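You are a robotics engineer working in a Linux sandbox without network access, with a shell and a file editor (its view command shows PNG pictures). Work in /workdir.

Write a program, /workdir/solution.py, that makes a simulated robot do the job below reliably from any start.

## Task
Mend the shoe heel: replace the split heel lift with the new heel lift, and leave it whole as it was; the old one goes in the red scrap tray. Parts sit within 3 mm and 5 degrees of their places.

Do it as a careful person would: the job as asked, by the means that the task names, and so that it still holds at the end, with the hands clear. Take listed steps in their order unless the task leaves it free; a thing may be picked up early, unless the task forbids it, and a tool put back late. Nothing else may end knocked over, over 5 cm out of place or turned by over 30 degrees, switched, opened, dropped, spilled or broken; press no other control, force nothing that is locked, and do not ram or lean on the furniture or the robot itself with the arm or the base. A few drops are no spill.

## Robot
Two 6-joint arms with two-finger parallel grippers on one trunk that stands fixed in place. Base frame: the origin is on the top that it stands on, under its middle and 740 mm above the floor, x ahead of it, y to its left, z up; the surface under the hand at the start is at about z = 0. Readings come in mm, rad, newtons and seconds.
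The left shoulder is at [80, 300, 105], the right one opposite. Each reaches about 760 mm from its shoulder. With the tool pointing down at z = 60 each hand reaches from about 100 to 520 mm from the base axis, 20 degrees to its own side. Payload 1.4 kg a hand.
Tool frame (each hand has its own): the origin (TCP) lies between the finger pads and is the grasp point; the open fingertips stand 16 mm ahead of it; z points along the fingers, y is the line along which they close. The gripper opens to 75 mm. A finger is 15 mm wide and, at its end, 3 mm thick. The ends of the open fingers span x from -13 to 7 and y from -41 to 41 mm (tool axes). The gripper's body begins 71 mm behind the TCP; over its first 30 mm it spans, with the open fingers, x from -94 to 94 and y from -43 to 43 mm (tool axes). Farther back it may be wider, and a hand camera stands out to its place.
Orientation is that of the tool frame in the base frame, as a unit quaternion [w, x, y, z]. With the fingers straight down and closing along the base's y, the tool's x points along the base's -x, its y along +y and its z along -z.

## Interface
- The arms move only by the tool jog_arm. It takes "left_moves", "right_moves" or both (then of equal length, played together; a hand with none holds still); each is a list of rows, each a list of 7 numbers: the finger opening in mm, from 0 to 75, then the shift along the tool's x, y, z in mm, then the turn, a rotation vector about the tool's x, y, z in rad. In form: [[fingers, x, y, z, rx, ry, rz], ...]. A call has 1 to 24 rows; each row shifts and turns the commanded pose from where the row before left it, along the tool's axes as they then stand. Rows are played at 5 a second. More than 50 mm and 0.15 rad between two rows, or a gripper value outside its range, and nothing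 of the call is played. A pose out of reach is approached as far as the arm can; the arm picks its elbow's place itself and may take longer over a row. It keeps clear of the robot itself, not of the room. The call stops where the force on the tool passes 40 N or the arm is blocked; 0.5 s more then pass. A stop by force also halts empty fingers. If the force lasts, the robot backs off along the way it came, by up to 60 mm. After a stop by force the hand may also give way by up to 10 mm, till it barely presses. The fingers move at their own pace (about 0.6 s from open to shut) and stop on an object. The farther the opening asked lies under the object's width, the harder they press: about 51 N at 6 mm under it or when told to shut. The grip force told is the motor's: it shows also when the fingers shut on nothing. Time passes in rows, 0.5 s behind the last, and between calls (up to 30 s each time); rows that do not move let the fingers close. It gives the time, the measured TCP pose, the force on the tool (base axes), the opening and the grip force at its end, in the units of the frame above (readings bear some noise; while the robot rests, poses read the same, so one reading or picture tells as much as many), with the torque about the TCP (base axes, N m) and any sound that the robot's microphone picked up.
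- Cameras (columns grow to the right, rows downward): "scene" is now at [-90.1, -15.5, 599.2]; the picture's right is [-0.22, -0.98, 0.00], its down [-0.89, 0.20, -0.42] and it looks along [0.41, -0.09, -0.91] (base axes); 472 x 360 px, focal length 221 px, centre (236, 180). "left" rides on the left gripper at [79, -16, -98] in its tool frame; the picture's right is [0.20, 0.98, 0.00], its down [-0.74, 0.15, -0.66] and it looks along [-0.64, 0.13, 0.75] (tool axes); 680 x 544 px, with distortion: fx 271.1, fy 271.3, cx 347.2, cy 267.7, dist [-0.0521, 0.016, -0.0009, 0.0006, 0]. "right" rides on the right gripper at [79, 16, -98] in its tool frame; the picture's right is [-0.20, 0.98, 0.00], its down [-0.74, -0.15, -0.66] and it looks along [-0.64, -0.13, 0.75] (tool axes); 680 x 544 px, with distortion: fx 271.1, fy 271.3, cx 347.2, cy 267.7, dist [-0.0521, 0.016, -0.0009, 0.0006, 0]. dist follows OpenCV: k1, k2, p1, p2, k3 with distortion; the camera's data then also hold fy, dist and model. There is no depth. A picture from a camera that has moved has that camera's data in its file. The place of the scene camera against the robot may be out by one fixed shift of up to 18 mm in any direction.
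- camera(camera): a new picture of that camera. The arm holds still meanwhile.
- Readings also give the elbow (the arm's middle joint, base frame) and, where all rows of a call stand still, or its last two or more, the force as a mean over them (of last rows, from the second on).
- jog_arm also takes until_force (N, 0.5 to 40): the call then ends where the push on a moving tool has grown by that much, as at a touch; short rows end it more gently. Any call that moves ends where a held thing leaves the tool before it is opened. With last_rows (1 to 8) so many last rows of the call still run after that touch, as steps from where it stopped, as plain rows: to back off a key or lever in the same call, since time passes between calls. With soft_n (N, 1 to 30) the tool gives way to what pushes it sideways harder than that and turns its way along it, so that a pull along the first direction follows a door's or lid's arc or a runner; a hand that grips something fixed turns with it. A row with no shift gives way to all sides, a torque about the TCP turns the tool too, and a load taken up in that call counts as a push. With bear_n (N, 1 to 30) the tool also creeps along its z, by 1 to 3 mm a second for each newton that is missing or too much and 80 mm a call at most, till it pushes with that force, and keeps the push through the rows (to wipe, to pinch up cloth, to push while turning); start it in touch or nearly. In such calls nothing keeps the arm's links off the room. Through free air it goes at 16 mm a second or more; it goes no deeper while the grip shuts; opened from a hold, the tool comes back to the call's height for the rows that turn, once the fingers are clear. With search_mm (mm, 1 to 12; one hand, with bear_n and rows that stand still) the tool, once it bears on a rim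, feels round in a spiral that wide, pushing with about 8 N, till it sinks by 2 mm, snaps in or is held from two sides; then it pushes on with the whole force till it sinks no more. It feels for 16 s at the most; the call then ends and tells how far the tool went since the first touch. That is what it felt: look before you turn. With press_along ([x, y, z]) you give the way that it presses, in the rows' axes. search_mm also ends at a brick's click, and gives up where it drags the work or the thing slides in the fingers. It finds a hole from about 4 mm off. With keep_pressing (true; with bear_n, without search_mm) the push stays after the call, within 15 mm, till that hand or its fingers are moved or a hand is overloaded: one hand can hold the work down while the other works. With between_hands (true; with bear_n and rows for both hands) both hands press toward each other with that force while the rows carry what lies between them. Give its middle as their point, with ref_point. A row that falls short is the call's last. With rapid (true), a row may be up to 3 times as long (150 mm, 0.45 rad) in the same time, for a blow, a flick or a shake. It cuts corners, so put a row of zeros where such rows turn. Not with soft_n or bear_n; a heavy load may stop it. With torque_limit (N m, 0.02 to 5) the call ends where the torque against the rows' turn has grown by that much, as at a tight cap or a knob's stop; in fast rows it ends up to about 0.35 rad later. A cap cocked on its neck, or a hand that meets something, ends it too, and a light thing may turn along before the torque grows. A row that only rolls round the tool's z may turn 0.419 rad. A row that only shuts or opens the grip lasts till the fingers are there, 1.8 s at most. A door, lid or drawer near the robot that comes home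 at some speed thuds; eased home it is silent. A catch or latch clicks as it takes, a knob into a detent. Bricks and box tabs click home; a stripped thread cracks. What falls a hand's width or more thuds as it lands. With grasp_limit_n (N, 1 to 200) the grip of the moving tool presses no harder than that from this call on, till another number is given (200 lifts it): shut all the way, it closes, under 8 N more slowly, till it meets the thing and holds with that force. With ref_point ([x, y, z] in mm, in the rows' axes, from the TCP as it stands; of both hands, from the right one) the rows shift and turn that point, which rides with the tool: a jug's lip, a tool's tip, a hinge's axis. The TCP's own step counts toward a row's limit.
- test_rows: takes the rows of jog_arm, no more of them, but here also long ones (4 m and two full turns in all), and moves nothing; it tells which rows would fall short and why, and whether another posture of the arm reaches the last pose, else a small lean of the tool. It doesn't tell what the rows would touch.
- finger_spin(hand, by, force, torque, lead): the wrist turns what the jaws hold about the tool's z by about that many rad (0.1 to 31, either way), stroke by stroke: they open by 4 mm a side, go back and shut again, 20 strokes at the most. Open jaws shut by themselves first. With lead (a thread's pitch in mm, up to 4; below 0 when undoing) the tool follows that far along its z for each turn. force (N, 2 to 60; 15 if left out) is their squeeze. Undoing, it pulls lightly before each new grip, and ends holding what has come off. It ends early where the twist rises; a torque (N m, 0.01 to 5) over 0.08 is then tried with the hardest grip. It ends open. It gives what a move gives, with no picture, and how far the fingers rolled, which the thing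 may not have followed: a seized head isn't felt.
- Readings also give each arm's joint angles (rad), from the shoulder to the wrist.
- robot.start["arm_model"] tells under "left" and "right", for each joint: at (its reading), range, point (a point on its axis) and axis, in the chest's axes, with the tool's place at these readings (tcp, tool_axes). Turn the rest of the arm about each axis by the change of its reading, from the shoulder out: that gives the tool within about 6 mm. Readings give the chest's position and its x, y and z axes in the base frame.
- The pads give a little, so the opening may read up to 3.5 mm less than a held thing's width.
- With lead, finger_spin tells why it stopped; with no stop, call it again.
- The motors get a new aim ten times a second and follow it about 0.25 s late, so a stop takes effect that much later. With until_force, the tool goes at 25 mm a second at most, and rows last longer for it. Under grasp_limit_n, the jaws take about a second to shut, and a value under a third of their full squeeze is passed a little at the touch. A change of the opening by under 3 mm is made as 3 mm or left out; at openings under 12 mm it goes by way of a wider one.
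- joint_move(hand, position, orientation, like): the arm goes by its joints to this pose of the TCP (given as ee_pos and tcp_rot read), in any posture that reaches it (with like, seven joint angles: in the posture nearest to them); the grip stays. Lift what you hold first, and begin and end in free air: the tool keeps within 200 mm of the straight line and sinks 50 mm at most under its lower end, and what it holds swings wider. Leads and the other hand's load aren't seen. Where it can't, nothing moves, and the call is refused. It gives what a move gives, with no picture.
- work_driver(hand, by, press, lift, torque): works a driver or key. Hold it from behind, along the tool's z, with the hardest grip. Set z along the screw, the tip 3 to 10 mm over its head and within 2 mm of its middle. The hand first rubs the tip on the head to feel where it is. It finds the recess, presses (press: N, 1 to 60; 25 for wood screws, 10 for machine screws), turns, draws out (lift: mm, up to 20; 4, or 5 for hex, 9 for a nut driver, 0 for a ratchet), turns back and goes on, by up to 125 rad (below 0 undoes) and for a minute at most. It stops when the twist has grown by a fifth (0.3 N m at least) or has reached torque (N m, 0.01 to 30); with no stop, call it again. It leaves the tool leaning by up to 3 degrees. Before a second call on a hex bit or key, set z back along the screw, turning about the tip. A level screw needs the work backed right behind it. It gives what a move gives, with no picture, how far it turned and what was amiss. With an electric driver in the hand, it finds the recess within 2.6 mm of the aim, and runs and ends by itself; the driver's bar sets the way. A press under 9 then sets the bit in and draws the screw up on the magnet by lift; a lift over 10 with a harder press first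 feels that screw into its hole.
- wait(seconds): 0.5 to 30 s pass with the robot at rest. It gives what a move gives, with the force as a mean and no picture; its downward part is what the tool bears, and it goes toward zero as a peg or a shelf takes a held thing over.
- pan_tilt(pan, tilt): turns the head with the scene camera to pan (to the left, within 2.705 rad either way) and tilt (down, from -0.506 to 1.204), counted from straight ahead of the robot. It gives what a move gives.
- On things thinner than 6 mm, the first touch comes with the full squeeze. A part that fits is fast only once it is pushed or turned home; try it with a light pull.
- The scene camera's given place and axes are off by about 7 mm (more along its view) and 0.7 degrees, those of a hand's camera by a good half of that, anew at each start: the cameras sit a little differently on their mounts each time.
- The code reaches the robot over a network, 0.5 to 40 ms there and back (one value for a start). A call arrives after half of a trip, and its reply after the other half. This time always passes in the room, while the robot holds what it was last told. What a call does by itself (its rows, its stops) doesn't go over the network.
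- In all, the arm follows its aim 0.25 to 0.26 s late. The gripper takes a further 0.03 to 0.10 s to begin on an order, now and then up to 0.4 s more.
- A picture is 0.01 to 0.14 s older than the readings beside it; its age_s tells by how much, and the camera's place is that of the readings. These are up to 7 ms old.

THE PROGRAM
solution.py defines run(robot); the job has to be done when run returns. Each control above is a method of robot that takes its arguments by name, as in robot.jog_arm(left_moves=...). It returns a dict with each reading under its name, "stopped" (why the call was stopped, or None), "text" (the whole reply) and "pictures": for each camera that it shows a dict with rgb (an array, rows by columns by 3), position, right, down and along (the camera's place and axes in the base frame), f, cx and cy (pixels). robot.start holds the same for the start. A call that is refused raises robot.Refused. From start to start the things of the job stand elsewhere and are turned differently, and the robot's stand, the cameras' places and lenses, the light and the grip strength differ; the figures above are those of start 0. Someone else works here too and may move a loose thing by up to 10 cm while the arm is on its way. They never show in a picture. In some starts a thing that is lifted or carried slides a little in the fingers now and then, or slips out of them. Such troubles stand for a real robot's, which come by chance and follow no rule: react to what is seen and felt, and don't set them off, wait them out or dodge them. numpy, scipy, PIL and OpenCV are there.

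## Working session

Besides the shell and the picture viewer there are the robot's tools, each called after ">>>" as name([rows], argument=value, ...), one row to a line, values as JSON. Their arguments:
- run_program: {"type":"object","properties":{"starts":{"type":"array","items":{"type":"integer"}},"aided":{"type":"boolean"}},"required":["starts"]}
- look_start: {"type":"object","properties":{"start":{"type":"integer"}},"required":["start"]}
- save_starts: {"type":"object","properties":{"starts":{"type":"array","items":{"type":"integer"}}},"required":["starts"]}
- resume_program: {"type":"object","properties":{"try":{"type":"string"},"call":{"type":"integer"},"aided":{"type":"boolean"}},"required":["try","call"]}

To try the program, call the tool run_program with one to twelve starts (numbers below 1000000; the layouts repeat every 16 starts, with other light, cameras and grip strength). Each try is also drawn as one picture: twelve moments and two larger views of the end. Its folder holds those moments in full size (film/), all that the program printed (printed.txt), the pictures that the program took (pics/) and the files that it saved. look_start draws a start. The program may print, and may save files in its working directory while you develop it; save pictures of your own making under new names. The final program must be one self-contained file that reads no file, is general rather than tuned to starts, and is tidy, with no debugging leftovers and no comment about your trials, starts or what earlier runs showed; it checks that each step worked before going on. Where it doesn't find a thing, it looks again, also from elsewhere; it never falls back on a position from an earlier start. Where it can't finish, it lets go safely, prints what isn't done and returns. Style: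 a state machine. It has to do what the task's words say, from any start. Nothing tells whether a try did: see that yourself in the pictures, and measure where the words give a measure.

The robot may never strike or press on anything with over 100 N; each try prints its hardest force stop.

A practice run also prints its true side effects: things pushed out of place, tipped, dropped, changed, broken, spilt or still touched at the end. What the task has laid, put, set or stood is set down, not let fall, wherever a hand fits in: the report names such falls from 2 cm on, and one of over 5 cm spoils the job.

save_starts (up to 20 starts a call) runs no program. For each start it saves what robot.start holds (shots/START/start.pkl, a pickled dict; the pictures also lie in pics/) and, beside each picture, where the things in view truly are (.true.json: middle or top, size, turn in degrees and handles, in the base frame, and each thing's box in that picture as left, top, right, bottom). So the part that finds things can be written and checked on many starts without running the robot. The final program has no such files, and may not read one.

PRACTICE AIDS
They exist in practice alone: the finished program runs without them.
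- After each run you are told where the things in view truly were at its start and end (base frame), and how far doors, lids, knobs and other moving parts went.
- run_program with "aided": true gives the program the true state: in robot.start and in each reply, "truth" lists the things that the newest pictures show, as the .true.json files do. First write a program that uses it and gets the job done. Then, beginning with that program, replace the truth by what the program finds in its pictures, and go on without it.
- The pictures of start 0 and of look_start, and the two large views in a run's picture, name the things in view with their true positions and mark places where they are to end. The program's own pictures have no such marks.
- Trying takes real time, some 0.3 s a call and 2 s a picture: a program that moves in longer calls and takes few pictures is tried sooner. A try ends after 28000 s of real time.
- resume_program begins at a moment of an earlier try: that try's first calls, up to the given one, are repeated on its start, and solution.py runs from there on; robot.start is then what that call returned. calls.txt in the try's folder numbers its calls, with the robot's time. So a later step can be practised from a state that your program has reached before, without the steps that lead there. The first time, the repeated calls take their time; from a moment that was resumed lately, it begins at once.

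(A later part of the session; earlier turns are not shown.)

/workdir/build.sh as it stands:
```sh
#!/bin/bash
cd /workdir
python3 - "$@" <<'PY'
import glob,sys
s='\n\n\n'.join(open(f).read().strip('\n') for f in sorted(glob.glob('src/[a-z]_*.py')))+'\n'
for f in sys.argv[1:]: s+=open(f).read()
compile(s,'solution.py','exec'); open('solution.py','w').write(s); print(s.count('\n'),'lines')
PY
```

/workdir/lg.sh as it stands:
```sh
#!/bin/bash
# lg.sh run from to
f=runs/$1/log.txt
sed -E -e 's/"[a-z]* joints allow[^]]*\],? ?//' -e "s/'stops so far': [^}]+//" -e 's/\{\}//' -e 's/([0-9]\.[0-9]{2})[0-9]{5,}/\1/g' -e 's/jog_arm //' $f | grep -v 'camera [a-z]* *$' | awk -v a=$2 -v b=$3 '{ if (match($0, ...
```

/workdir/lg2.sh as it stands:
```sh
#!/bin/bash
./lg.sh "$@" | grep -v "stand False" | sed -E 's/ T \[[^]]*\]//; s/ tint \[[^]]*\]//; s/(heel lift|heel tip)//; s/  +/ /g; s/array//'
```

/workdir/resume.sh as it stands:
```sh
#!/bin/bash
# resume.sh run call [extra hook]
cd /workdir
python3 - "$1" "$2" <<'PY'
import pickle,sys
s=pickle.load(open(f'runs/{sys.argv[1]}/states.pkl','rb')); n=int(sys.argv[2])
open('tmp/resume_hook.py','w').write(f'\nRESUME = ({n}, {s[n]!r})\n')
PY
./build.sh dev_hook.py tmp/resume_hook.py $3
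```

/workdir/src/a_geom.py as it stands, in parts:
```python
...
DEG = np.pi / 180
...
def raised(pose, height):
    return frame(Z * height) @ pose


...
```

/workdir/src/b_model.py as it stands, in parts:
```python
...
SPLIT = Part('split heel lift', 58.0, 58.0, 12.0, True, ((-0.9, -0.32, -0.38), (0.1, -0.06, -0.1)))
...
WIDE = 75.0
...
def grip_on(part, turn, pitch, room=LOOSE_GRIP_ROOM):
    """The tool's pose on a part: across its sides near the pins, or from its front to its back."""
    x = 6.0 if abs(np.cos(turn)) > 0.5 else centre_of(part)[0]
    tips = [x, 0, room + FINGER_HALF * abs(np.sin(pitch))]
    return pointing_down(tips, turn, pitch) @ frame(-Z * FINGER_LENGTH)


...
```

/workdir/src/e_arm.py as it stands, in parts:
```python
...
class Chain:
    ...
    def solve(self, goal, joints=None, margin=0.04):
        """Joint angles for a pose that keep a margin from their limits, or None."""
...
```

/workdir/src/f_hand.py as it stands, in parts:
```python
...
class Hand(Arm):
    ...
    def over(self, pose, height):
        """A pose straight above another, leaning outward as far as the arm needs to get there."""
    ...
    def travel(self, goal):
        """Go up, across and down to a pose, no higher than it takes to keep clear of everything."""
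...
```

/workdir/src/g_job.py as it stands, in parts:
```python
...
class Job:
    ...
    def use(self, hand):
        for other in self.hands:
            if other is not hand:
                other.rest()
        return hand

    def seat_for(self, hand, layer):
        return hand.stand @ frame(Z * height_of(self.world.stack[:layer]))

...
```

>>> run_program(starts=[32,33,35,36,37,39,40,41,44,45,46,47])

```text
start 32: the program ran to its end; ended at 274 s after 198 calls; force stops 0; side effects: none; picture: runs/028_start32/film.png
truly, at the start (base frame, mm): new heel lift middle [407.0, 247.0, 6.0], turned 49.0 degrees; sound heel lift middle [250.0, 71.0, 120.0], turned -90.0 degrees; rubber heel tip middle [250.0, 70.0, 132.0], turned -90.0 degrees; split heel lift middle [250.0, 71.0, 108.0], turned -90.0 degrees; red scrap tray top [320.0, -300.0, 4.0], turned -90.0 degrees; red scrap tray middle [320.0, -300.0, 15.0], turned -90.0 degrees; narrow heel lift middle [312.0, 350.0, 22.0], turned 0.0 degrees; lift board middle [310.0, 300.0, 8.0], turned -90.0 degrees; leaflet middle [608.0, 265.0, 133.0], turned -88.0 degrees; mended loafer middle [578.0, -387.0, 44.0], turned -82.0 degrees; mended loafer middle [682.0, -373.0, 44.0], turned -82.0 degrees
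truly, at the end (base frame, mm): new heel lift middle [249.0, 71.0, 108.0], turned -90.0 degrees; sound heel lift middle [250.0, 71.0, 120.0], turned -90.0 degrees; rubber heel tip middle [250.0, 70.0, 132.0], turned -90.0 degrees; split heel lift middle [322.0, -305.0, 10.0], turned 178.0 degrees; red scrap tray top [320.0, -300.0, 4.0], turned -90.0 degrees; narrow heel lift middle [312.0, 350.0, 22.0], turned 0.0 degrees
The heel is mended and the split lift lies in the tray.
survey:rubber#0 take_off:rubber#10 park:rubber#26 take_off:sound#35 park:sound#49 take_off:split#58 scrap:split#73 pick_up:new#88 put_on:new#100 pick_up:sound#118 put_on:sound#134 pick_up:rubber#150 put_on:rubber#162 press_home:#180 finish:#194

start 33: the program ran to its end; ended at 327 s after 229 calls; force stops 0; side effects: none; picture: runs/028_start33/film.png
truly, at the start (base frame, mm): new heel lift middle [216.0, 308.0, 6.0], turned 168.0 degrees; sound heel lift middle [250.0, 171.0, 120.0], turned -90.0 degrees; rubber heel tip middle [250.0, 170.0, 132.0], turned -90.0 degrees; split heel lift middle [250.0, 171.0, 108.0], turned -90.0 degrees; red scrap tray top [320.0, -200.0, 4.0], turned -90.0 degrees; red scrap tray middle [320.0, -200.0, 15.0], turned -90.0 degrees; mended loafer middle [578.0, -287.0, 44.0], turned -82.0 degrees; lift board middle [310.0, 400.0, 8.0], turned -90.0 degrees; narrow heel lift middle [312.0, 450.0, 22.0], turned 0.0 degrees; leaflet middle [518.0, 473.0, 133.0], turned -98.0 degrees; mended loafer middle [682.0, -273.0, 44.0], turned -82.0 degrees
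truly, at the end (base frame, mm): new heel lift middle [250.0, 171.0, 108.0], turned -90.0 degrees; sound heel lift middle [251.0, 171.0, 120.0], turned -90.0 degrees; rubber heel tip middle [250.0, 170.0, 132.0], turned -91.0 degrees; split heel lift middle [337.0, -196.0, 10.0], turned -160.0 degrees; red scrap tray top [320.0, -200.0, 4.0], turned -90.0 degrees; narrow heel lift middle [312.0, 450.0, 22.0], turned 0.0 degrees; lift board middle [310.0, 400.0, 8.0], turned -90.0 degrees
put_on: the new heel lift slipped out of the fingers
The heel is mended and the split lift lies in the tray.
survey:rubber#0 take_off:rubber#10 park:rubber#22 take_off:sound#31 park:sound#43 take_off:split#52 scrap:split#73 pick_up:new#86 park:new#98 pick_up:new#108 put_on:new#119! recover:new#120 search:new#123 pick_up:new#131 put_on:new#144 pick_up:sound#159 put_on:sound#171 pick_up:rubber#184 put_on:rubber#196 press_home:#212 finish:#225

start 35: the program ran to its end; ended at 304 s after 215 calls; force stops 0; side effects: none; picture: runs/028_start35/film.png
truly, at the start (base frame, mm): new heel lift middle [187.0, 155.0, 6.0], turned -6.0 degrees; sound heel lift middle [250.0, 71.0, 120.0], turned -90.0 degrees; rubber heel tip middle [250.0, 70.0, 132.0], turned -90.0 degrees; split heel lift middle [250.0, 71.0, 108.0], turned -90.0 degrees; red scrap tray top [320.0, -300.0, 4.0], turned -90.0 degrees; red scrap tray middle [320.0, -300.0, 15.0], turned -90.0 degrees; narrow heel lift middle [312.0, 350.0, 22.0], turned 0.0 degrees; lift board middle [310.0, 300.0, 8.0], turned -90.0 degrees; leaflet middle [588.0, 236.0, 133.0], turned -81.0 degrees; mended loafer middle [578.0, -387.0, 44.0], turned -82.0 degrees; mended loafer middle [682.0, -373.0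, 44.0], turned -82.0 degrees
truly, at the end (base frame, mm): new heel lift middle [249.0, 71.0, 108.0], turned -90.0 degrees; sound heel lift middle [250.0, 71.0, 120.0], turned -90.0 degrees; rubber heel tip middle [250.0, 70.0, 132.0], turned -90.0 degrees; split heel lift middle [319.0, -305.0, 10.0], turned 177.0 degrees; red scrap tray top [320.0, -300.0, 4.0], turned -90.0 degrees; narrow heel lift middle [312.0, 350.0, 22.0], turned 0.0 degrees
park: the new heel lift slipped out of the fingers
pick_up: the sound heel lift is not where it was
The heel is mended and the split lift lies in the tray.
survey:rubber#0 take_off:rubber#10 park:rubber#24 take_off:sound#33 park:sound#45 take_off:split#54 scrap:split#73 pick_up:new#86 park:new#98! recover:new#99 search:new#102 pick_up:new#109 put_on:new#120 pick_up:sound#135! recover:sound#140 pick_up:sound#143 put_on:sound#154 pick_up:rubber#170 put_on:rubber#182 press_home:#198 finish:#211

start 36: the program ran to its end; ended at 286 s after 205 calls; force stops 0; side effects: none; picture: runs/028_start36/film.png
truly, at the start (base frame, mm): new heel lift middle [184.0, 164.0, 6.0], turned -144.0 degrees; sound heel lift middle [250.0, 71.0, 120.0], turned -90.0 degrees; rubber heel tip middle [250.0, 70.0, 132.0], turned -90.0 degrees; split heel lift middle [250.0, 71.0, 108.0], turned -90.0 degrees; red scrap tray top [320.0, -300.0, 4.0], turned -90.0 degrees; red scrap tray middle [320.0, -300.0, 15.0], turned -90.0 degrees; narrow heel lift middle [312.0, 350.0, 22.0], turned 0.0 degrees; lift board middle [310.0, 300.0, 8.0], turned -90.0 degrees; leaflet middle [585.0, 238.0, 133.0], turned -94.0 degrees; mended loafer middle [578.0, -387.0, 44.0], turned -82.0 degrees; mended loafer middle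 [682.0, -373.0, 44.0], turned -82.0 degrees
truly, at the end (base frame, mm): new heel lift middle [250.0, 71.0, 108.0], turned -90.0 degrees; sound heel lift middle [250.0, 71.0, 120.0], turned -90.0 degrees; rubber heel tip middle [250.0, 70.0, 132.0], turned -90.0 degrees; split heel lift middle [317.0, -304.0, 10.0], turned 178.0 degrees; red scrap tray top [320.0, -300.0, 4.0], turned -90.0 degrees; narrow heel lift middle [312.0, 350.0, 22.0], turned 0.0 degrees; lift board middle [310.0, 300.0, 8.0], turned -90.0 degrees
The heel is mended and the split lift lies in the tray.
survey:rubber#0 take_off:rubber#10 park:rubber#24 take_off:sound#33 park:sound#45 take_off:split#55 scrap:split#78 pick_up:new#91 put_on:new#106 pick_up:sound#123 put_on:sound#137 pick_up:rubber#152 put_on:rubber#164 press_home:#188 finish:#201

start 37: the program ran to its end; ended at 278 s after 200 calls; force stops 0; side effects: none; picture: runs/028_start37/film.png
truly, at the start (base frame, mm): new heel lift middle [246.0, 182.0, 16.0], turned 16.0 degrees; sound heel lift middle [150.0, 21.0, 120.0], turned -90.0 degrees; rubber heel tip middle [150.0, 20.0, 132.0], turned -90.0 degrees; split heel lift middle [150.0, 21.0, 108.0], turned -90.0 degrees; red scrap tray top [220.0, -350.0, 4.0], turned -90.0 degrees; narrow heel lift middle [196.0, 294.0, 22.0], turned 6.0 degrees; lift board middle [199.0, 245.0, 8.0], turned -84.0 degrees; leaflet middle [475.0, 347.0, 133.0], turned -96.0 degrees; mended loafer middle [478.0, -437.0, 44.0], turned -82.0 degrees; red scrap tray middle [220.0, -350.0, 15.0], turned -90.0 degrees; mended loafer middle [582.0, -423.0, 44.0], turned -82.0 degrees
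truly, at the end (base frame, mm): new heel lift middle [151.0, 21.0, 108.0], turned -90.0 degrees; sound heel lift middle [150.0, 21.0, 120.0], turned -91.0 degrees; rubber heel tip middle [150.0, 20.0, 132.0], turned -90.0 degrees; split heel lift middle [212.0, -358.0, 10.0], turned -158.0 degrees; red scrap tray top [220.0, -350.0, 4.0], turned -90.0 degrees; narrow heel lift middle [196.0, 294.0, 22.0], turned 6.0 degrees; red scrap tray middle [220.0, -350.0, 15.0], turned -90.0 degrees; lift board middle [199.0, 245.0, 8.0], turned -84.0 degrees
park: the rubber heel tip slipped out of the fingers
The heel is mended and the split lift lies in the tray.
survey:rubber#0 take_off:rubber#10 park:rubber#26! recover:sound#27 take_off:sound#30 park:sound#43 take_off:split#52 scrap:split#71 search:new#84 pick_up:new#91 put_on:new#102 pick_up:sound#119 put_on:sound#131 search:rubber#145 pick_up:rubber#154 put_on:rubber#167 press_home:#182 finish:#196

start 39: the program ran to its end; ended at 297 s after 218 calls; force stops 0; side effects: none; picture: runs/028_start39/film.png
truly, at the start (base frame, mm): new heel lift middle [261.0, 258.0, 6.0], turned -68.0 degrees; sound heel lift middle [200.0, 71.0, 120.0], turned -90.0 degrees; rubber heel tip middle [200.0, 70.0, 132.0], turned -90.0 degrees; split heel lift middle [200.0, 71.0, 108.0], turned -90.0 degrees; red scrap tray top [270.0, -300.0, 4.0], turned -90.0 degrees; leaflet middle [541.0, 242.0, 133.0], turned -87.0 degrees; red scrap tray middle [270.0, -300.0, 15.0], turned -90.0 degrees; mended loafer middle [528.0, -387.0, 44.0], turned -82.0 degrees; narrow heel lift middle [239.0, 384.0, 22.0], turned -33.0 degrees; lift board middle [211.0, 343.0, 8.0], turned -123.0 degrees; mended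 loafer middle [632.0, -373.0, 44.0], turned -82.0 degrees
truly, at the end (base frame, mm): new heel lift middle [200.0, 71.0, 108.0], turned -90.0 degrees; sound heel lift middle [200.0, 70.0, 120.0], turned -91.0 degrees; rubber heel tip middle [200.0, 70.0, 132.0], turned -89.0 degrees; split heel lift middle [265.0, -303.0, 10.0], turned 176.0 degrees; red scrap tray top [270.0, -300.0, 4.0], turned -90.0 degrees; narrow heel lift middle [239.0, 384.0, 22.0], turned -33.0 degrees; lift board middle [211.0, 343.0, 8.0], turned -123.0 degrees; red scrap tray middle [270.0, -300.0, 15.0], turned -90.0 degrees
take_off: the rubber heel tip slipped out of the fingers
take_off: the hand does not get close enough
The heel is mended and the split lift lies in the tray.
survey:rubber#0 take_off:rubber#10! recover:rubber#20 take_off:rubber#23 park:rubber#34 take_off:sound#43 park:sound#57 take_off:split#66! recover:split#89 take_off:split#92 scrap:split#109 pick_up:new#122 put_on:new#134 pick_up:sound#147 put_on:sound#159 pick_up:rubber#173 put_on:rubber#185 press_home:#201 finish:#214

start 40: the program ran to its end; ended at 360 s after 234 calls; force stops 0; side effects: none; picture: runs/028_start40/film.png
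truly, at the start (base frame, mm): new heel lift middle [171.0, 220.0, 12.0], turned 117.0 degrees; sound heel lift middle [250.0, 171.0, 120.0], turned -90.0 degrees; rubber heel tip middle [250.0, 170.0, 132.0], turned -90.0 degrees; split heel lift middle [250.0, 171.0, 108.0], turned -90.0 degrees; red scrap tray top [320.0, -200.0, 4.0], turned -90.0 degrees; leaflet middle [551.0, 323.0, 133.0], turned -109.0 degrees; red scrap tray middle [320.0, -200.0, 15.0], turned -90.0 degrees; lift board middle [310.0, 400.0, 8.0], turned -90.0 degrees; mended loafer middle [578.0, -287.0, 44.0], turned -82.0 degrees; narrow heel lift middle [312.0, 450.0, 22.0], turned 0.0 degrees; mended loafer middle [682.0, -273.0, 44.0], turned -82.0 degrees
truly, at the end (base frame, mm): new heel lift middle [250.0, 171.0, 108.0], turned -90.0 degrees; sound heel lift middle [249.0, 171.0, 120.0], turned -90.0 degrees; rubber heel tip middle [250.0, 170.0, 132.0], turned -91.0 degrees; split heel lift middle [333.0, -199.0, 10.0], turned -162.0 degrees; red scrap tray top [320.0, -200.0, 4.0], turned -90.0 degrees; narrow heel lift middle [312.0, 450.0, 22.0], turned 0.0 degrees; lift board middle [310.0, 400.0, 8.0], turned -90.0 degrees
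The heel is mended and the split lift lies in the tray.
survey:rubber#0 take_off:rubber#10 park:rubber#22 take_off:sound#31 park:sound#43 take_off:split#52 scrap:split#67 pick_up:new#80 draw_out:new#83 pick_up:new#92 draw_out:new#94 pick_up:new#103 park:new#118 pick_up:new#127 put_on:new#138 pick_up:sound#152 put_on:sound#166 pick_up:rubber#182 put_on:rubber#198 press_home:#214 finish:#230

start 41: the program ran to its end; ended at 295 s after 212 calls; force stops 0; side effects: none; picture: runs/028_start41/film.png
truly, at the start (base frame, mm): new heel lift middle [215.0, 220.0, 6.0], turned -91.0 degrees; sound heel lift middle [250.0, 21.0, 120.0], turned -90.0 degrees; rubber heel tip middle [250.0, 20.0, 132.0], turned -90.0 degrees; split heel lift middle [250.0, 21.0, 108.0], turned -90.0 degrees; red scrap tray top [320.0, -350.0, 4.0], turned -90.0 degrees; narrow heel lift middle [312.0, 300.0, 22.0], turned 0.0 degrees; lift board middle [310.0, 250.0, 8.0], turned -90.0 degrees; red scrap tray middle [320.0, -350.0, 15.0], turned -90.0 degrees; leaflet middle [635.0, 338.0, 133.0], turned -87.0 degrees; mended loafer middle [578.0, -437.0, 44.0], turned -82.0 degrees; mended loafer middle [682.0, -423.0, 44.0], turned -82.0 degrees
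truly, at the end (base frame, mm): new heel lift middle [249.0, 21.0, 108.0], turned -90.0 degrees; sound heel lift middle [250.0, 20.0, 120.0], turned -90.0 degrees; rubber heel tip middle [250.0, 20.0, 132.0], turned -89.0 degrees; split heel lift middle [319.0, -356.0, 10.0], turned 166.0 degrees; red scrap tray top [320.0, -350.0, 4.0], turned -90.0 degrees; red scrap tray middle [320.0, -350.0, 15.0], turned -90.0 degrees
The heel is mended and the split lift lies in the tray.
survey:rubber#0 take_off:rubber#10 park:rubber#24 take_off:sound#33 park:sound#45 take_off:split#54 scrap:split#69 pick_up:new#83 put_on:new#97 pick_up:sound#116 put_on:sound#128 pick_up:rubber#152 put_on:rubber#168 press_home:#192 finish:#208

start 44: the program ran to its end; ended at 428 s after 277 calls; force stops 0; side effects: none; picture: runs/028_start44/film.png
truly, at the start (base frame, mm): new heel lift middle [248.0, 52.0, 6.0], turned 112.0 degrees; sound heel lift middle [200.0, -29.0, 120.0], turned -90.0 degrees; rubber heel tip middle [200.0, -30.0, 132.0], turned -90.0 degrees; split heel lift middle [200.0, -29.0, 108.0], turned -90.0 degrees; leaflet middle [526.0, 205.0, 133.0], turned -95.0 degrees; narrow heel lift middle [262.0, 250.0, 22.0], turned 0.0 degrees; lift board middle [260.0, 200.0, 8.0], turned -90.0 degrees; red scrap tray middle [270.0, -400.0, 15.0], turned -90.0 degrees; mended loafer middle [528.0, -487.0, 44.0], turned -82.0 degrees; mended loafer middle [632.0, -473.0, 44.0], turned -82.0 degrees
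truly, at the end (base frame, mm): new heel lift middle [200.0, -29.0, 108.0], turned -90.0 degrees; sound heel lift middle [201.0, -29.0, 120.0], turned -90.0 degrees; rubber heel tip middle [200.0, -30.0, 132.0], turned -90.0 degrees; split heel lift middle [271.0, -406.0, 10.0], turned 150.0 degrees; red scrap tray top [270.0, -400.0, 4.0], turned -90.0 degrees; red scrap tray middle [270.0, -400.0, 15.0], turned -90.0 degrees
pick_up: the new heel lift is not where it was
The heel is mended and the split lift lies in the tray.
survey:rubber#0 take_off:rubber#10 park:rubber#26 take_off:sound#36 park:sound#52 take_off:split#63 scrap:split#82 pick_up:new#94 park:new#114 pick_up:new#124! recover:new#130 pick_up:new#133 park:new#148 pick_up:new#159 put_on:new#177 pick_up:sound#194 put_on:sound#206 pick_up:rubber#224 put_on:rubber#240 press_home:#259 finish:#273

start 45: the program ran to its end; ended at 368 s after 242 calls; force stops 0; side effects: none; picture: runs/028_start45/film.png
truly, at the start (base frame, mm): new heel lift middle [326.0, 24.0, 12.0], turned 56.0 degrees; sound heel lift middle [250.0, 71.0, 120.0], turned -90.0 degrees; rubber heel tip middle [250.0, 70.0, 132.0], turned -90.0 degrees; split heel lift middle [250.0, 71.0, 108.0], turned -90.0 degrees; red scrap tray top [320.0, -300.0, 4.0], turned -90.0 degrees; narrow heel lift middle [312.0, 350.0, 22.0], turned 0.0 degrees; red scrap tray middle [320.0, -300.0, 15.0], turned -90.0 degrees; lift board middle [310.0, 300.0, 8.0], turned -90.0 degrees; leaflet middle [543.0, 341.0, 133.0], turned -88.0 degrees; mended loafer middle [578.0, -387.0, 44.0], turned -82.0 degrees; mended loafer middle [682.0, -373.0, 44.0], turned -82.0 degrees
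truly, at the end (base frame, mm): new heel lift middle [251.0, 71.0, 108.0], turned -90.0 degrees; sound heel lift middle [250.0, 70.0, 120.0], turned -90.0 degrees; rubber heel tip middle [250.0, 70.0, 132.0], turned -90.0 degrees; split heel lift middle [321.0, -307.0, 10.0], turned -180.0 degrees; red scrap tray top [320.0, -300.0, 4.0], turned -90.0 degrees; narrow heel lift middle [312.0, 350.0, 22.0], turned 0.0 degrees; lift board middle [310.0, 300.0, 8.0], turned -90.0 degrees
put_on: the rubber heel tip missed the pins
The heel is mended and the split lift lies in the tray.
survey:rubber#0 take_off:rubber#10 park:rubber#22 take_off:sound#31 park:sound#43 take_off:split#52 scrap:split#73 search:new#86 pick_up:new#94 draw_out:new#96 pick_up:new#109 put_on:new#127 pick_up:sound#145 put_on:sound#157 pick_up:rubber#174 put_on:rubber#186! recover:rubber#201 put_on:rubber#203 press_home:#224 finish:#238

start 46: the program ran to its end; ended at 291 s after 211 calls; force stops 0; side effects: none; picture: runs/028_start46/film.png
truly, at the start (base frame, mm): new heel lift middle [339.0, 242.0, 6.0], turned 54.0 degrees; sound heel lift middle [250.0, 171.0, 120.0], turned -90.0 degrees; rubber heel tip middle [250.0, 170.0, 132.0], turned -90.0 degrees; split heel lift middle [250.0, 171.0, 108.0], turned -90.0 degrees; red scrap tray top [320.0, -200.0, 4.0], turned -90.0 degrees; red scrap tray middle [320.0, -200.0, 15.0], turned -90.0 degrees; lift board middle [310.0, 400.0, 8.0], turned -90.0 degrees; mended loafer middle [578.0, -287.0, 44.0], turned -82.0 degrees; narrow heel lift middle [312.0, 450.0, 22.0], turned 0.0 degrees; leaflet middle [622.0, 354.0, 133.0], turned -100.0 degrees; mended loafer middle [682.0, -273.0, 44.0], turned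 -82.0 degrees
truly, at the end (base frame, mm): new heel lift middle [249.0, 171.0, 108.0], turned -90.0 degrees; sound heel lift middle [250.0, 171.0, 120.0], turned -90.0 degrees; rubber heel tip middle [250.0, 170.0, 132.0], turned -90.0 degrees; split heel lift middle [340.0, -197.0, 10.0], turned -159.0 degrees; red scrap tray top [320.0, -200.0, 4.0], turned -90.0 degrees; narrow heel lift middle [312.0, 450.0, 22.0], turned 0.0 degrees; lift board middle [310.0, 400.0, 8.0], turned -90.0 degrees
The heel is mended and the split lift lies in the tray.
survey:rubber#0 take_off:rubber#10 park:rubber#22 take_off:sound#31 park:sound#43 take_off:split#52 scrap:split#71 pick_up:split#86 search:new#88 pick_up:new#95 park:new#106 pick_up:new#115 put_on:new#126 pick_up:sound#140 put_on:sound#152 pick_up:rubber#168 put_on:rubber#180 press_home:#194 finish:#207

start 47: the program ran to its end; ended at 304 s after 216 calls; force stops 0; side effects: none; picture: runs/028_start47/film.png
truly, at the start (base frame, mm): new heel lift middle [286.0, 200.0, 6.0], turned -168.0 degrees; sound heel lift middle [250.0, 71.0, 120.0], turned -90.0 degrees; rubber heel tip middle [250.0, 70.0, 132.0], turned -90.0 degrees; split heel lift middle [250.0, 71.0, 108.0], turned -90.0 degrees; red scrap tray top [320.0, -300.0, 4.0], turned -90.0 degrees; red scrap tray middle [320.0, -300.0, 15.0], turned -90.0 degrees; leaflet middle [554.0, 362.0, 133.0], turned -73.0 degrees; lift board middle [289.0, 351.0, 8.0], turned -58.0 degrees; narrow heel lift middle [264.0, 394.0, 22.0], turned 32.0 degrees; mended loafer middle [578.0, -387.0, 44.0], turned -82.0 degrees; mended loafer middle [682.0, -373.0, 44.0], turned -82.0 degrees
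truly, at the end (base frame, mm): new heel lift middle [250.0, 71.0, 108.0], turned -89.0 degrees; sound heel lift middle [249.0, 70.0, 120.0], turned -90.0 degrees; rubber heel tip middle [250.0, 70.0, 132.0], turned -89.0 degrees; split heel lift middle [320.0, -305.0, 10.0], turned 177.0 degrees; red scrap tray top [320.0, -300.0, 4.0], turned -90.0 degrees; narrow heel lift middle [264.0, 394.0, 22.0], turned 32.0 degrees; lift board middle [289.0, 351.0, 8.0], turned -58.0 degrees
The heel is mended and the split lift lies in the tray.
survey:rubber#0 take_off:rubber#10 park:rubber#22 take_off:sound#31 park:sound#45 take_off:split#54 scrap:split#67 pick_up:new#82 park:new#94 pick_up:new#104 put_on:new#115 pick_up:sound#131 put_on:sound#147 pick_up:rubber#167 put_on:rubber#179 press_home:#199 finish:#212
```

```bash
cd /workdir && echo 39; ./lg2.sh 028_start39 66 110 | grep -v "^ #.*joint_move" | cut -c1-130; echo 46; ./lg2.sh 028_start46 80 88 | cut -c1-150
```

```text
39
 #66 96.9 left 5 [102.2, 565.7, 52.3] F [0.03, -0.05, -1.61] g 75.1 0.0 
== take_off split t=96.9 #66
 #67 99.3 left 9 [-1.4, 561.9, 179.6] F [0.91, -1.71, -2.05] g 75.1 0.0 
 #68 100.5 right 3 [-13.6, -564.5, 174.6] F [-0.04, 0.16, 0.15] g 75.1 0.1 
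 #69 105.8 right 24 [365.3, -97.8, 204.7] F [-3.4, -1.3, -3.4] g 75.1 0.0 
 #70 108.0 right 8 [201.8, 59.1, 208.3] F [-2.15, -3.49, -3.06] g 75.1 0.1 
 stand True 0.97/118 [215. 69.7 102.4] -86.4 off [ 0. -0.1 -0.3 -1.9 0. -0.1] 
 #72 110.5 right 9 [218.1, 59.4, 156.7] F [0.57, 2.27, 1.6] g 75.1 0.1 
 stand True 0.90/111 [215.7 69.2 102.4] -86.5 off [ 0. -0.1 -0.3 -1.9 0. -0.1] 
 #74 112.5 right 6 [218.9, 60.5, 130.0] F [1.38, 3.5, 1.58] g 75.1 0.0 
 approach err [6.2 9.7 8.7]
 stand True 0.91/98 [215.6 69.2 103. ] -86.9 off [ 0. -0.1 -0.3 -1.9 0. -0.1] 
 #76 114.2 right 5 [218.1, 60.4, 131.6] F [1.14, 3.6, 1.53] g 75.1 0.0 
 approach err [5.4 9.5 9.2]
 stand True 0.87/109 [214.8 69.2 102.4] -86.5 off [ 0. -0.1 -0.3 -1.9 0. -0.1] 
 #78 115.9 right 5 [217.3, 59.1, 131.6] F [1.5, 3.77, 1.47] g 75.1 0.0 
 approach err [ 6.3 8.4 10.3]
 stand True 0.88/111 [215.8 69.5 102.6] -86.7 off [ 0. -0.1 -0.3 -1.9 0. -0.1] 
 #80 117.5 right 5 [216.4, 58.6, 132.5] F [1.61, 3.32, 1.24] g 75.1 0.0 
 approach err [ 4.1 7.7 10.5]
 stand True 0.89/111 [214.9 69.8 102.6] -86.6 off [ 0. -0.1 -0.3 -1.9 0. -0.1] 
 #82 119.3 right 5 [214.7, 58.8, 133.7] F [1.58, 3.4, 1.52] g 75.1 0.1 
 approach err [ 3.2 7.5 12. ]
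 stand True 0.88/111 [214.8 69.9 102.8] -86.5 off [ 0. -0.1 -0.3 -1.9 0. -0.1] 
 #84 121.2 right 6 [215.6, 58.5, 134.8] F [1.39, 3.55, 1.38] g 75.1 0.0 
 approach err [ 4. 6.9 13.1]
 stand True 0.88/111 [215. 69.6 103.1] -86.6 off [ 0. -0.1 -0.3 -1.9 0. -0.1] 
 #86 123.1 right 6 [214.9, 59.1, 134.9] F [1.32, 3.08, 1.47] g 75.1 0.0 
 approach err [ 3. 8.2 12.8]
 stand True 0.86/111 [214.3 70.1 102.8] -86.4 off [ 0. -0.1 -0.3 -1.9 0. -0.1] 
 #88 125.0 right 6 [215.1, 59.1, 135.1] F [1.67, 3.36, 1.52] g 75.1 0.1 
 approach err [ 4.4 7.2 12.8]
 stand True 0.88/111 [215. 69.5 102.4] -86.5 off [ 0. -0.1 -0.3 -1.9 0. -0.1] 
 !! Trouble('the hand does not get close enough') 
== recover split t=125.0 #89
 #91 127.0 right 3 [214.2, 57.8, 132.8] F [1.53, 2.58, 1.22] g 75.1 0.0 
 #92 129.0 right 7 [213.9, 57.4, 177.8] F [-1.09, -3.45, -2.17] g 75.1 0.2 
== take_off split t=129.0 #92
 #93 130.1 right 3 [213.7, 57.2, 177.9] F [-1.17, -3.82, -2.5] g 75.1 0.1 
 #94 131.5 right 4 [210.9, 50.2, 194.3] F [1.05, 2.25, 2.52] g 75.1 0.1 
 stand True 0.96/115 [214. 70.1 102. ] -86.4 off [ 0. -0.1 -0.3 -2. -0. -0.1] 
 #96 133.4 right 6 [210.3, 50.4, 140.1] F [0.54, 0.02, 1.45] g 75.1 0.1 
 stand True 0.87/113 [213. 71. 102.2] -86.3 off [ 0. -0.1 -0.3 -2. -0. -0.1] 
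 #98 135.1 right 5 [208.2, 51.9, 120.7] F [1.51, 3.38, 1.15] g 75.1 0.0 
 approach err [-2. -0.3 -0.7]
 stand True 0.88/110 [213.7 71. 103. ] -86.5 off [ 0. -0.1 -0.3 -2. -0. -0.1] 
 #100 137.0 right 6 [209.6, 50.8, 120.4] F [1.34, 3.23, 0.92] g 75.1 0.0 
 approach err [-1.2 -1.2 -1.6]
 stand True 0.88/111 [214.9 70.6 103. ] -86.7 off [ 0. -0.1 -0.3 -2. -0. -0.1] 
 #102 138.9 right 6 [209.6, 52.1, 122.4] F [1.24, 3.47, 1.21] g 75.1 0.2 
 approach err [-2.7 0.8 0.3]
 stand True 0.88/113 [215. 70.7 102.8] -86.7 off [ 0. -0.1 -0.3 -2. -0. -0.1] 
 #104 140.9 right 6 [210.8, 52.3, 122.2] F [1.2, 3.4, 1.38] g 75.1 0.0 
 approach err [-1. 0.4 -0.3]
 stand True 0.87/113 [215.2 70.1 102.5] -86.6 off [ 0. -0.1 -0.3 -2. -0. -0.1] 
 #106 142.4 right 3 [211.7, 52.9, 122.0] F [0.99, 2.95, 0.89] g 56.8 59.9 
 #107 145.0 right 10 [210.5, 52.0, 167.4] F [-1.95, -3.79, -2.47] g 56.8 59.7 
 #108 146.7 right 6 [211.1, 52.7, 186.1] F [-1.63, -3.63, -2.75] g 56.8 59.5 
 held split 0.95/82 tips [ 5.3 -0.4 6.7] rot [ -21.9 0.4 -178.2]
 stand True 0.81/89 [214.2 69.7 102.8] -86.6 off [ 0. -0.1 -0.3 -2. -0. -0.1] held@stand [-1. 0.4 64.1] [ 0.1 1.1 -0.4]
== scrap split t=146.7 #109
 #110 150.7 right 16 [241.8, -306.2, 171.0] F [1.28, -0.12, 1.38] g 56.8 59.6 
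 held split 0.93/82 tips [ 5. -0.4 6.5] rot [ -21.8 0.9 -178.5]
46
 #80 120.3 right 5 [325.2, -201.0, 29.8] F [-2.02, -0.19, 9.73] g 57.1 59.7 
 push (12,) 11.6 lag [-2. 27. 35. 3. -2. -0.]
 #81 121.5 right 3 [325.8, -200.7, 30.5] F [-1.15, 0.0, 1.87] g 57.1 60.4 
 #82 122.6 right 3 [325.8, -200.5, 30.5] F [-0.38, -0.3, 0.13] g 68.0 0.0 
 #83 124.3 right 6 [324.6, -201.0, 64.6] F [0.88, -0.11, -1.81] g 68.0 0.0 
 #84 126.7 right 9 [324.0, -201.3, 134.8] F [-0.52, -0.35, -1.61] g 68.0 0.0 
 #85 127.8 right 3 [324.0, -201.0, 135.0] F [-0.61, -0.51, -1.87] g 75.1 0.0 
 part split 0.98/82 (([ 330.5, -207.5, 0.2]), -161, 1, [-0.25, -0.18, -0.23])
== pick_up split t=127.8 #86
 #87 129.9 right 7 [339.5, -210.8, 95.3] F [-2.53, -0.46, -1.18] g 75.1 0.1 
 inspect split [ 330.5 -207.5 0.2] True 0.98/82 
== search new t=129.9 #88
```

```bash
cd /workdir && echo 45; ./lg2.sh 028_start45 184 224 | cut -c1-170 | sed -E 's/off \[[^]]*\]//'
```

```text
45
 #184 285.2 left 3 [187.2, 580.8, 24.3] F [-0.29, -0.65, 7.31] g 50.4 55.2 
 #185 287.0 left 6 [185.9, 576.6, 64.4] F [0.49, 0.28, -1.94] g 50.4 55.7 
 held rubber 0.90/67 tips [ 2.8 -0.6 5.7] rot [ -0.1 -13.7 -0.5]
== put_on rubber t=287.0 #186
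 #187 292.5 left 24 [246.0, 53.0, 195.3] F [-0.1, 1.9, -3.2] g 50.4 55.3 
 #188 293.2 left 1 [245.8, 53.1, 196.9] F [-1.65, 1.89, -2.66] g 50.4 55.5 
 held rubber 0.86/67 tips [ 2.9 -0.6 5.3] rot [ -0.2 -15. -0.3]
 stand True 0.94/136 [238.7 67.6 102.1] -91.4  held@stand [ 2.3 -1.8 70.5] [-0.3 1.5 0. ]
 held rubber 0.86/67 tips [ 2.8 -0.5 5.3] rot [ -0. -14.9 -0.1]
 stand True 0.95/136 [238.7 67.5 101.9] -91.4  held@stand [ 2.3 -1.9 70.6] [-0.5 1.4 -0.1]
 #191 295.4 left 6 [249.4, 50.9, 160.0] F [1.53, -2.42, 1.22] g 52.8 56.0 
 approach err [ 1.3 -3.8 -0.2]
 held rubber 0.83/67 tips [ 4. -0.4 4.3] rot [ -0.1 -15.7 -0.3]
 stand True 0.94/126 [239.6 68.2 102.5] -91.1  held@stand [ 4.3 1. 33.9] [ 0.5 0.3 -0.3]
 #193 297.1 left 5 [250.0, 53.5, 159.6] F [1.36, -2.09, 1.15] g 53.2 56.2 
 approach err [ 1.3 -1. 0.1]
 held rubber 0.83/68 tips [ 3.7 -0.5 4.5] rot [ -0.1 -15.7 -0.4]
 stand True 0.93/127 [240.4 68.4 102.9] -91.0  held@stand [ 2.4 1.1 33. ] [ 0.6 -0.2 0. ]
 #195 299.0 left 6 [250.0, 54.6, 159.6] F [1.79, -1.74, 0.97] g 53.2 56.1 
 approach err [-0.2 -0.4 -0.8]
 held rubber 0.82/67 tips [ 3.8 -0.5 4.4] rot [ 0.1 -15.9 -0.3]
 stand True 0.92/125 [239.5 68.5 102.5] -91.0  held@stand [ 1.3 0.9 33.1] [-0.1 -0.1 -0.1]
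 #197 302.0 left 11 [249.9, 54.1, 155.8] F [0.96, -1.16, 9.13] g 53.2 55.7 
 push (12, 1.5) 8.2 lag [-10. 10. 31. -33. -5. -3.]
 stand True 0.92/125 [239.2 68.5 101.9] -91.1  held@stand [ 2.2 1.6 29.9] [ 0.7 -0.9 -0.1]
 #199 318.9 left 2 [249.2, 53.2, 156.2] F [-0.38, 0.7, 9.4] g 53.2 56.1 {'the left tool went since the first touch': [-0.4, -0.4, 0.1]}
 #200 319.6 joint_move left 0 [249.7, 53.6, 156.5] F [0.1, -0.3, 0.9] g 53.2 55.3 
 stand True 0.93/125 [239.8 68.8 102.1] -90.9  held@stand [ 2.7 2.1 30. ] [ 2.9 -1.2 0.4]
 !! Trouble('the rubber missed the pins') 
== recover rubber t=319.6 #201
 #202 320.5 joint_move left 0 [250.2, 54.1, 156.6] F [-1.0, -0.2, 0.1] g 53.2 56.5 
 #203 322.2 left 6 [251.5, 55.7, 197.7] F [-2.07, 1.17, -2.74] g 53.2 55.8 
== put_on rubber t=322.2 #203
 #204 323.6 left 4 [250.3, 57.1, 196.1] F [-1.99, 1.67, -2.78] g 53.2 56.1 
 held rubber 0.87/68 tips [ 3.6 -0.4 4.5] rot [ -0.2 -16.1 -0.3]
 stand True 0.93/139 [239.5 68.4 102.2] -91.1  held@stand [-0.8 1.3 70.4] [0.4 0.2 0.2]
 held rubber 0.88/67 tips [ 3.1 -0.4 5.1] rot [ -0. -15.6 -0.2]
 stand True 0.93/139 [239.6 68.3 102.1] -91.2  held@stand [-0.2 1.3 70. ] [ 0.2 -0.3 0. ]
 #207 325.7 left 6 [250.6, 56.0, 161.0] F [1.36, -2.33, 0.7] g 53.2 56.2 
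 approach err [1. 0.8 0.9]
 held rubber 0.83/67 tips [ 3.5 -0.6 4.8] rot [ -0. -15.5 -0.1]
 stand True 0.92/125 [239.5 68.8 102.7] -91.1  held@stand [ 0. 1.5 34.1] [-0. 0. -0.2]
 #209 327.6 left 6 [250.2, 56.1, 160.0] F [1.43, -2.36, 1.16] g 53.2 56.3 
 approach err [ 1.3 0.2 -0.1]
 held rubber 0.84/67 tips [ 3.9 -0.5 4.5] rot [ -0.1 -15.8 -0.2]
 stand True 0.92/125 [239.9 68.4 102.9] -91.1  held@stand [-0.3 1.2 33.6] [0.1 0.1 0. ]
 #211 329.6 left 6 [249.8, 56.0, 158.6] F [1.6, -1.71, 0.97] g 53.2 55.8 
 approach err [ 0.1 1.3 -1.9]
 held rubber 0.85/67 tips [ 3.8 -0.5 4.5] rot [ 0.1 -15.6 -0.2]
 stand True 0.93/123 [239.1 68.3 102.4] -91.2  held@stand [-0.6 1.1 32. ] [-0.1 0.1 0. ]
 #213 331.5 left 6 [249.8, 55.2, 160.5] F [1.61, -2.0, 1.23] g 53.2 56.4 
 approach err [0.6 0.5 1.1]
 held rubber 0.87/67 tips [ 3.1 -0.5 5.3] rot [ -0.1 -14.8 -0.3]
 stand True 0.93/124 [237.8 67.2 102.8] -91.3  held@stand [-0.1 2.2 33.4] [ 0.1 -0.9 0.4]
 #215 333.5 left 6 [248.1, 53.7, 160.8] F [1.37, -2.13, 1.02] g 53.2 55.7 
 approach err [ 0.8 0.2 -0.2]
 held rubber 0.85/67 tips [ 3.7 -0.5 5. ] rot [ 0.1 -14.5 -0.1]
 stand True 0.93/126 [239.3 68.6 102.7] -91.1  held@stand [ 1.7 -0.3 33.6] [-0.4 -0.5 -0.3]
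 #217 336.2 left 10 [248.0, 53.9, 150.7] F [0.7, -0.87, 4.4] g 53.2 56.1 
 push (12, 1.5) 2.4 lag [ -4. -8. 29. -37. -4. 1.]
 stand True 0.92/117 [239.3 68.1 102.5] -91.1  held@stand [ 1.3 -0.3 24.3] [-0.4 -0.3 -0.3]
 #219 337.7 left 4 [247.7, 54.1, 151.1] F [1.26, -1.46, 5.35] g 53.2 55.5 
 push (np.float64(8.30),) 7.9 lag [ -3. -10. 29. -38. -1. 2.]
 stand True 0.96/104 [238.7 68.3 102. ] -91.2  held@stand [ 1.4 -0.1 24.4] [ 0.2 -1. -0.3]
 #221 338.9 left 3 [247.8, 54.2, 151.3] F [-0.01, -0.34, 2.79] g 53.2 56.1 
 #222 340.2 left 3 [248.2, 54.4, 151.3] F [0.01, 0.15, 0.31] g 74.9 0.0 
 #223 342.0 left 6 [247.3, 54.5, 187.4] F [-1.87, 1.92, -2.08] g 74.9 0.0 
 stand True 0.93/175 [238.1 68.8 102.9] -91.2  
 part rubber 0.91/67 (([238.2, 67.4, 126.3]), -91, 0, [-1.57, -0.18, -0.27])
== press_home t=342.0 #224
```

```bash
cd /workdir && echo 44; ./lg2.sh 028_start44 94 177 | grep -E "==|inspect|grips|!!|approach|part" | cut -c1-150; cat > tmp/exp.py <<'E'

def FIRST(job):
    r=job.robot.r; f=r.jog_arm
    class P:
        def __getattr__(s,n):
            g=getattr(r,n)
            if n!='jog_arm': return g
            def w(**k):
                rep=g(**k); print(repr(rep['text'][:200]), '...', repr(rep['text'][-400:]), [k for k in rep if not k.startswith(('left','right'))]); return rep
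            return w
    job.robot.r=P()
    hand=job.use(job.right)
    grip=grip_on(SPLIT,np.pi,21*DEG,4.5)
    grips = [grip_on(SPLIT, np.pi, pitch * DEG, 4.5) for pitch in (15, 18, 21, 24, 27, 30)]
    grip = next((grip for grip in grips if hand.chain.solve(raised(job.seat_for(hand, 0) @ grip, 50)) is not None), grips[-1])
    hand.grip(WIDE)
    hand.travel(hand.over(job.seat_for(hand,0)@grip,195))
    print((hand.chain.solve(hand.aim,hand.motors,-1)*1000).round(), (hand.motors*1000).round(), hand.chain.limits.T*1000)
E
./resume.sh 028_start39 66 tmp/exp.py
```

```text
44
== pick_up new t=138.2 #94
 inspect new [233.5 45.8 0.7] True 0.98/82 0.25/82 0.41/88 0.39/86 [261.5 49.6 0.3]
 grips left [(10.0, 9, -90, 0), (9.1, 9, -90, -10), (8.6, 9, -90, -20), (4.2, 2, -90, 5)]
 grips right [(12.5, 15, 0, 0), (11.5, 26, 0, -10), (11.5, 13, -90, 15), (11.4, 14, -90, 10)]
 part new 0.96/81 (([249. , 52.4, 0.2]), 114, 1, [0.12, -0.07, -0.02])
 part new 0.96/81 (([246.3, 54.6, 1.8]), 115, 1, [0.12, -0.05, -0.01])
 approach err [-0.5 -4.2 -2. ]
 part new 0.98/75 (([248.1, 53.5, 0.4]), 115, 1, [0.10, -0.05, -0.01])
 approach err [1.3 2.7 0.3]
 part new 0.98/81 (([248.8, 53.4, 0.5]), 115, 1, [0.17, -0.05, -0.00])
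 approach err [1.1 2.7 2.5]
 part new 0.98/80 (([248.6, 53.5, 0.5]), 115, 1, [0.18, -0.05, -0.00])
 approach err [-0.5 0.8 1.6]
 part new 0.99/80 (([248.4, 53.2, 0.7]), 115, 1, [0.15, -0.05, -0.00])
== park new t=173.5 #114
== pick_up new t=190.8 #124
 inspect new [ 351.6 -114.8 -1.4] True 0.98/83 0.32/77 0.20/83 0.35/84 [ 354.6 -113.7 -1.6]
 grips left [(23.0, 11, 0, 15)]
 grips right [(14.0, 35, 0, 15), (14.0, 26, 180, 15), (13.5, 34, 0, 20), (13.5, 38, 0, 10)]
 part new 0.17/83 None
 !! Trouble('the new is not where it was') 0.98/72 0.20/82 0.29/82
== recover new t=211.1 #130
== pick_up new t=215.0 #133
 inspect new [ 354.6 -113.7 -1.6] True 0.99/49 0.21/82 0.33/90 0.20/82 [ 303.1 -192.8 -3.2]
 grips left []
 grips right [(8.1, 12, 0, -20)]
 part new 0.98/68 (([ 293.5, -187.5, -2.2]), -54, 1, [0.31, -0.09, -0.05])
 part new 0.98/68 (([ 293.8, -186.8, -1.6]), -54, 1, [0.23, -0.09, -0.05])
 approach err [ 0.1 -1.1 0.9]
 part new 0.99/70 (([ 294.4, -189.1, -1.3]), -55, 0, [0.23, -0.09, -0.05])
== park new t=244.8 #148
== pick_up new t=265.9 #159
 inspect new [350.5 -94.7 -0.5] True 0.94/90 0.45/82 0.44/84 0.24/80 [372. -95.9 0.3]
 grips left [(26.0, 50, 0, 15), (25.5, 48, 0, 20), (25.0, 41, 0, 25), (24.5, 35, 0, 30)]
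 grips right [(14.0, 23, 180, 15), (13.5, 31, 180, 20), (13.5, 16, 180, 10), (13.0, 39, 0, 5)]
 part new 0.92/83 (([370.8, -96.4, 1.8]), -85, 1, [-0.31, -0.01, 0.0])
 part new 0.91/83 (([371.2, -96.4, 1.9]), -85, 1, [-0.47, 0.00, 0.05])
 approach err [-5.5 2.7 -0.1]
 part new 0.86/77 (([370.6, -96.9, 2.1]), -85, 1, [-0.49, 0.01, 0.07])
 approach err [-2.6 0.3 -0.7]
 part new 0.89/79 (([370.7, -96.6, 1.5]), -85, 1, [-0.40, 0.01, 0.07])
 approach err [-1.7 -0.5 0.2]
 part new 0.89/79 (([371.1, -96.4, 1.7]), -85, 1, [-0.40, 0.01, 0.07])
== put_on new t=295.3 #177
1633 lines
```

>>> resume_program(try="028_start39", call=66)

```text
start 39: the program ran to its end; ended at 108 s after 4 calls; force stops 0; side effects: none; picture: runs/029_start39/film.png
truly, at the start (base frame, mm): new heel lift middle [261.0, 258.0, 6.0], turned -68.0 degrees; sound heel lift middle [200.0, 71.0, 120.0], turned -90.0 degrees; rubber heel tip middle [200.0, 70.0, 132.0], turned -90.0 degrees; split heel lift middle [200.0, 71.0, 108.0], turned -90.0 degrees; red scrap tray top [270.0, -300.0, 4.0], turned -90.0 degrees; leaflet middle [541.0, 242.0, 133.0], turned -87.0 degrees; red scrap tray middle [270.0, -300.0, 15.0], turned -90.0 degrees; mended loafer middle [528.0, -387.0, 44.0], turned -82.0 degrees; narrow heel lift middle [239.0, 384.0, 22.0], turned -33.0 degrees; lift board middle [211.0, 343.0, 8.0], turned -123.0 degrees; mended loafer middle [632.0, -373.0, 44.0], turned -82.0 degrees
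truly, at the end (base frame, mm): new heel lift middle [261.0, 258.0, 6.0], turned -68.0 degrees; sound heel lift middle [86.0, 570.0, 6.0], turned 80.0 degrees; rubber heel tip middle [182.0, 546.0, 6.0], turned 60.0 degrees; split heel lift middle [200.0, 71.0, 108.0], turned -90.0 degrees; lift board middle [211.0, 343.0, 8.0], turned -123.0 degrees; narrow heel lift middle [239.0, 384.0, 22.0], turned -33.0 degrees; leaflet middle [541.0, 242.0, 133.0], turned -87.0 degrees; red scrap tray middle [270.0, -300.0, 15.0], turned -90.0 degrees
: [[1.0, 0.0, 0.0], [0.0, 1.0, 0.0], [0.0, 0.0, 1.0]]\nhead pan, tilt: [-0.3, 1.15]" ['stopped', 'text', 'time', 'chest position', 'chest axes', 'head pan, tilt', 'pictures']
'time: 100.5\nleft_ee_pos: [-1.7, 561.9, 181.2]\nleft_tcp_rot: [-0.084, 0.791, -0.602, -0.069]\nleft_ft_force: [0.5, -2.2, -2.1]\nleft_mean force: [1.27, -2.01, -1.89]\nleft_ft_torque: [0.04, -0.04, 0.01]\nl' ... "orce: [0.02, -0.12, 0.14]\nright_ft_torque: [0.0, 0.03, 0.02]\nright_opening: 75.1\nright_grasp_force: 0.1\nright_joint angles: [-1.836, -0.01, 0.0, 1.623, 1.307, 1.58, -0.007]\nright_elbow: [55.9, -317.1, 368.9]\nright joints allow a turn about the tool's z of: [2.094, -2.094]\nchest position: [-0.1, 0.0, 105.0]\nchest axes: [[1.0, 0.0, 0.0], [0.0, 1.0, 0.0], [0.0, 0.0, 1.0]]\nhead pan, tilt: [-0.3, 1.15]" ['stopped', 'text', 'time', 'chest position', 'chest axes', 'head pan, tilt', 'pictures']
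'time: 105.9\nleft_ee_pos: [-2.0, 562.2, 181.6]\nleft_tcp_rot: [-0.083, 0.791, -0.602, -0.07]\nleft_ft_force: [0.5, -1.5, -2.2]\nleft_ft_torque: [0.0, -0.02, -0.01]\nleft_opening: 75.1\nleft_grasp_force: 0.0' ... ": [-3.0, -0.9, -3.1]\nright_ft_torque: [-0.05, -0.11, -0.01]\nright_opening: 75.1\nright_grasp_force: 0.1\nright_joint angles: [0.576, 0.363, 0.0, 1.054, 1.471, 1.475, -0.283]\nright_elbow: [155.0, -237.9, 352.1]\nright joints allow a turn about the tool's z of: [2.443, -1.745]\nchest position: [-0.1, 0.0, 105.0]\nchest axes: [[1.0, 0.0, 0.0], [0.0, 1.0, 0.0], [0.0, 0.0, 1.0]]\nhead pan, tilt: [-0.3, 1.15]" ['stopped', 'text', 'time', 'chest position', 'chest axes', 'head pan, tilt', 'pictures']
'time: 108.0\nleft_ee_pos: [-1.9, 562.3, 181.8]\nleft_tcp_rot: [-0.083, 0.791, -0.602, -0.07]\nleft_ft_force: [-0.4, -1.8, -1.4]\nleft_mean force: [1.09, -2.07, -1.8]\nleft_ft_torque: [0.03, -0.01, 0.04]\nle' ... "ce: [-1.86, -3.63, -2.91]\nright_ft_torque: [0.05, -0.02, 0.01]\nright_opening: 75.1\nright_grasp_force: 0.0\nright_joint angles: [1.189, 0.447, 0.0, 0.92, 1.508, 1.459, -0.368]\nright_elbow: [110.0, -176.1, 343.1]\nright joints allow a turn about the tool's z of: [0.0, -1.571]\nchest position: [-0.1, 0.0, 105.0]\nchest axes: [[1.0, 0.0, 0.0], [0.0, 1.0, 0.0], [0.0, 0.0, 1.0]]\nhead pan, tilt: [-0.3, 1.15]" ['stopped', 'text', 'time', 'chest position', 'chest axes', 'head pan, tilt', 'pictures']
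[1200.  431. 1010. 1479. 1459. -379.] [1189.  447.  920. 1508. 1459. -368.] [[-2583.1 -1535.9    34.9 -1535.9    34.9 -2059.5]
 [ 3019.4  2059.5  3054.3  1535.9  3106.7  2059.5]]
```

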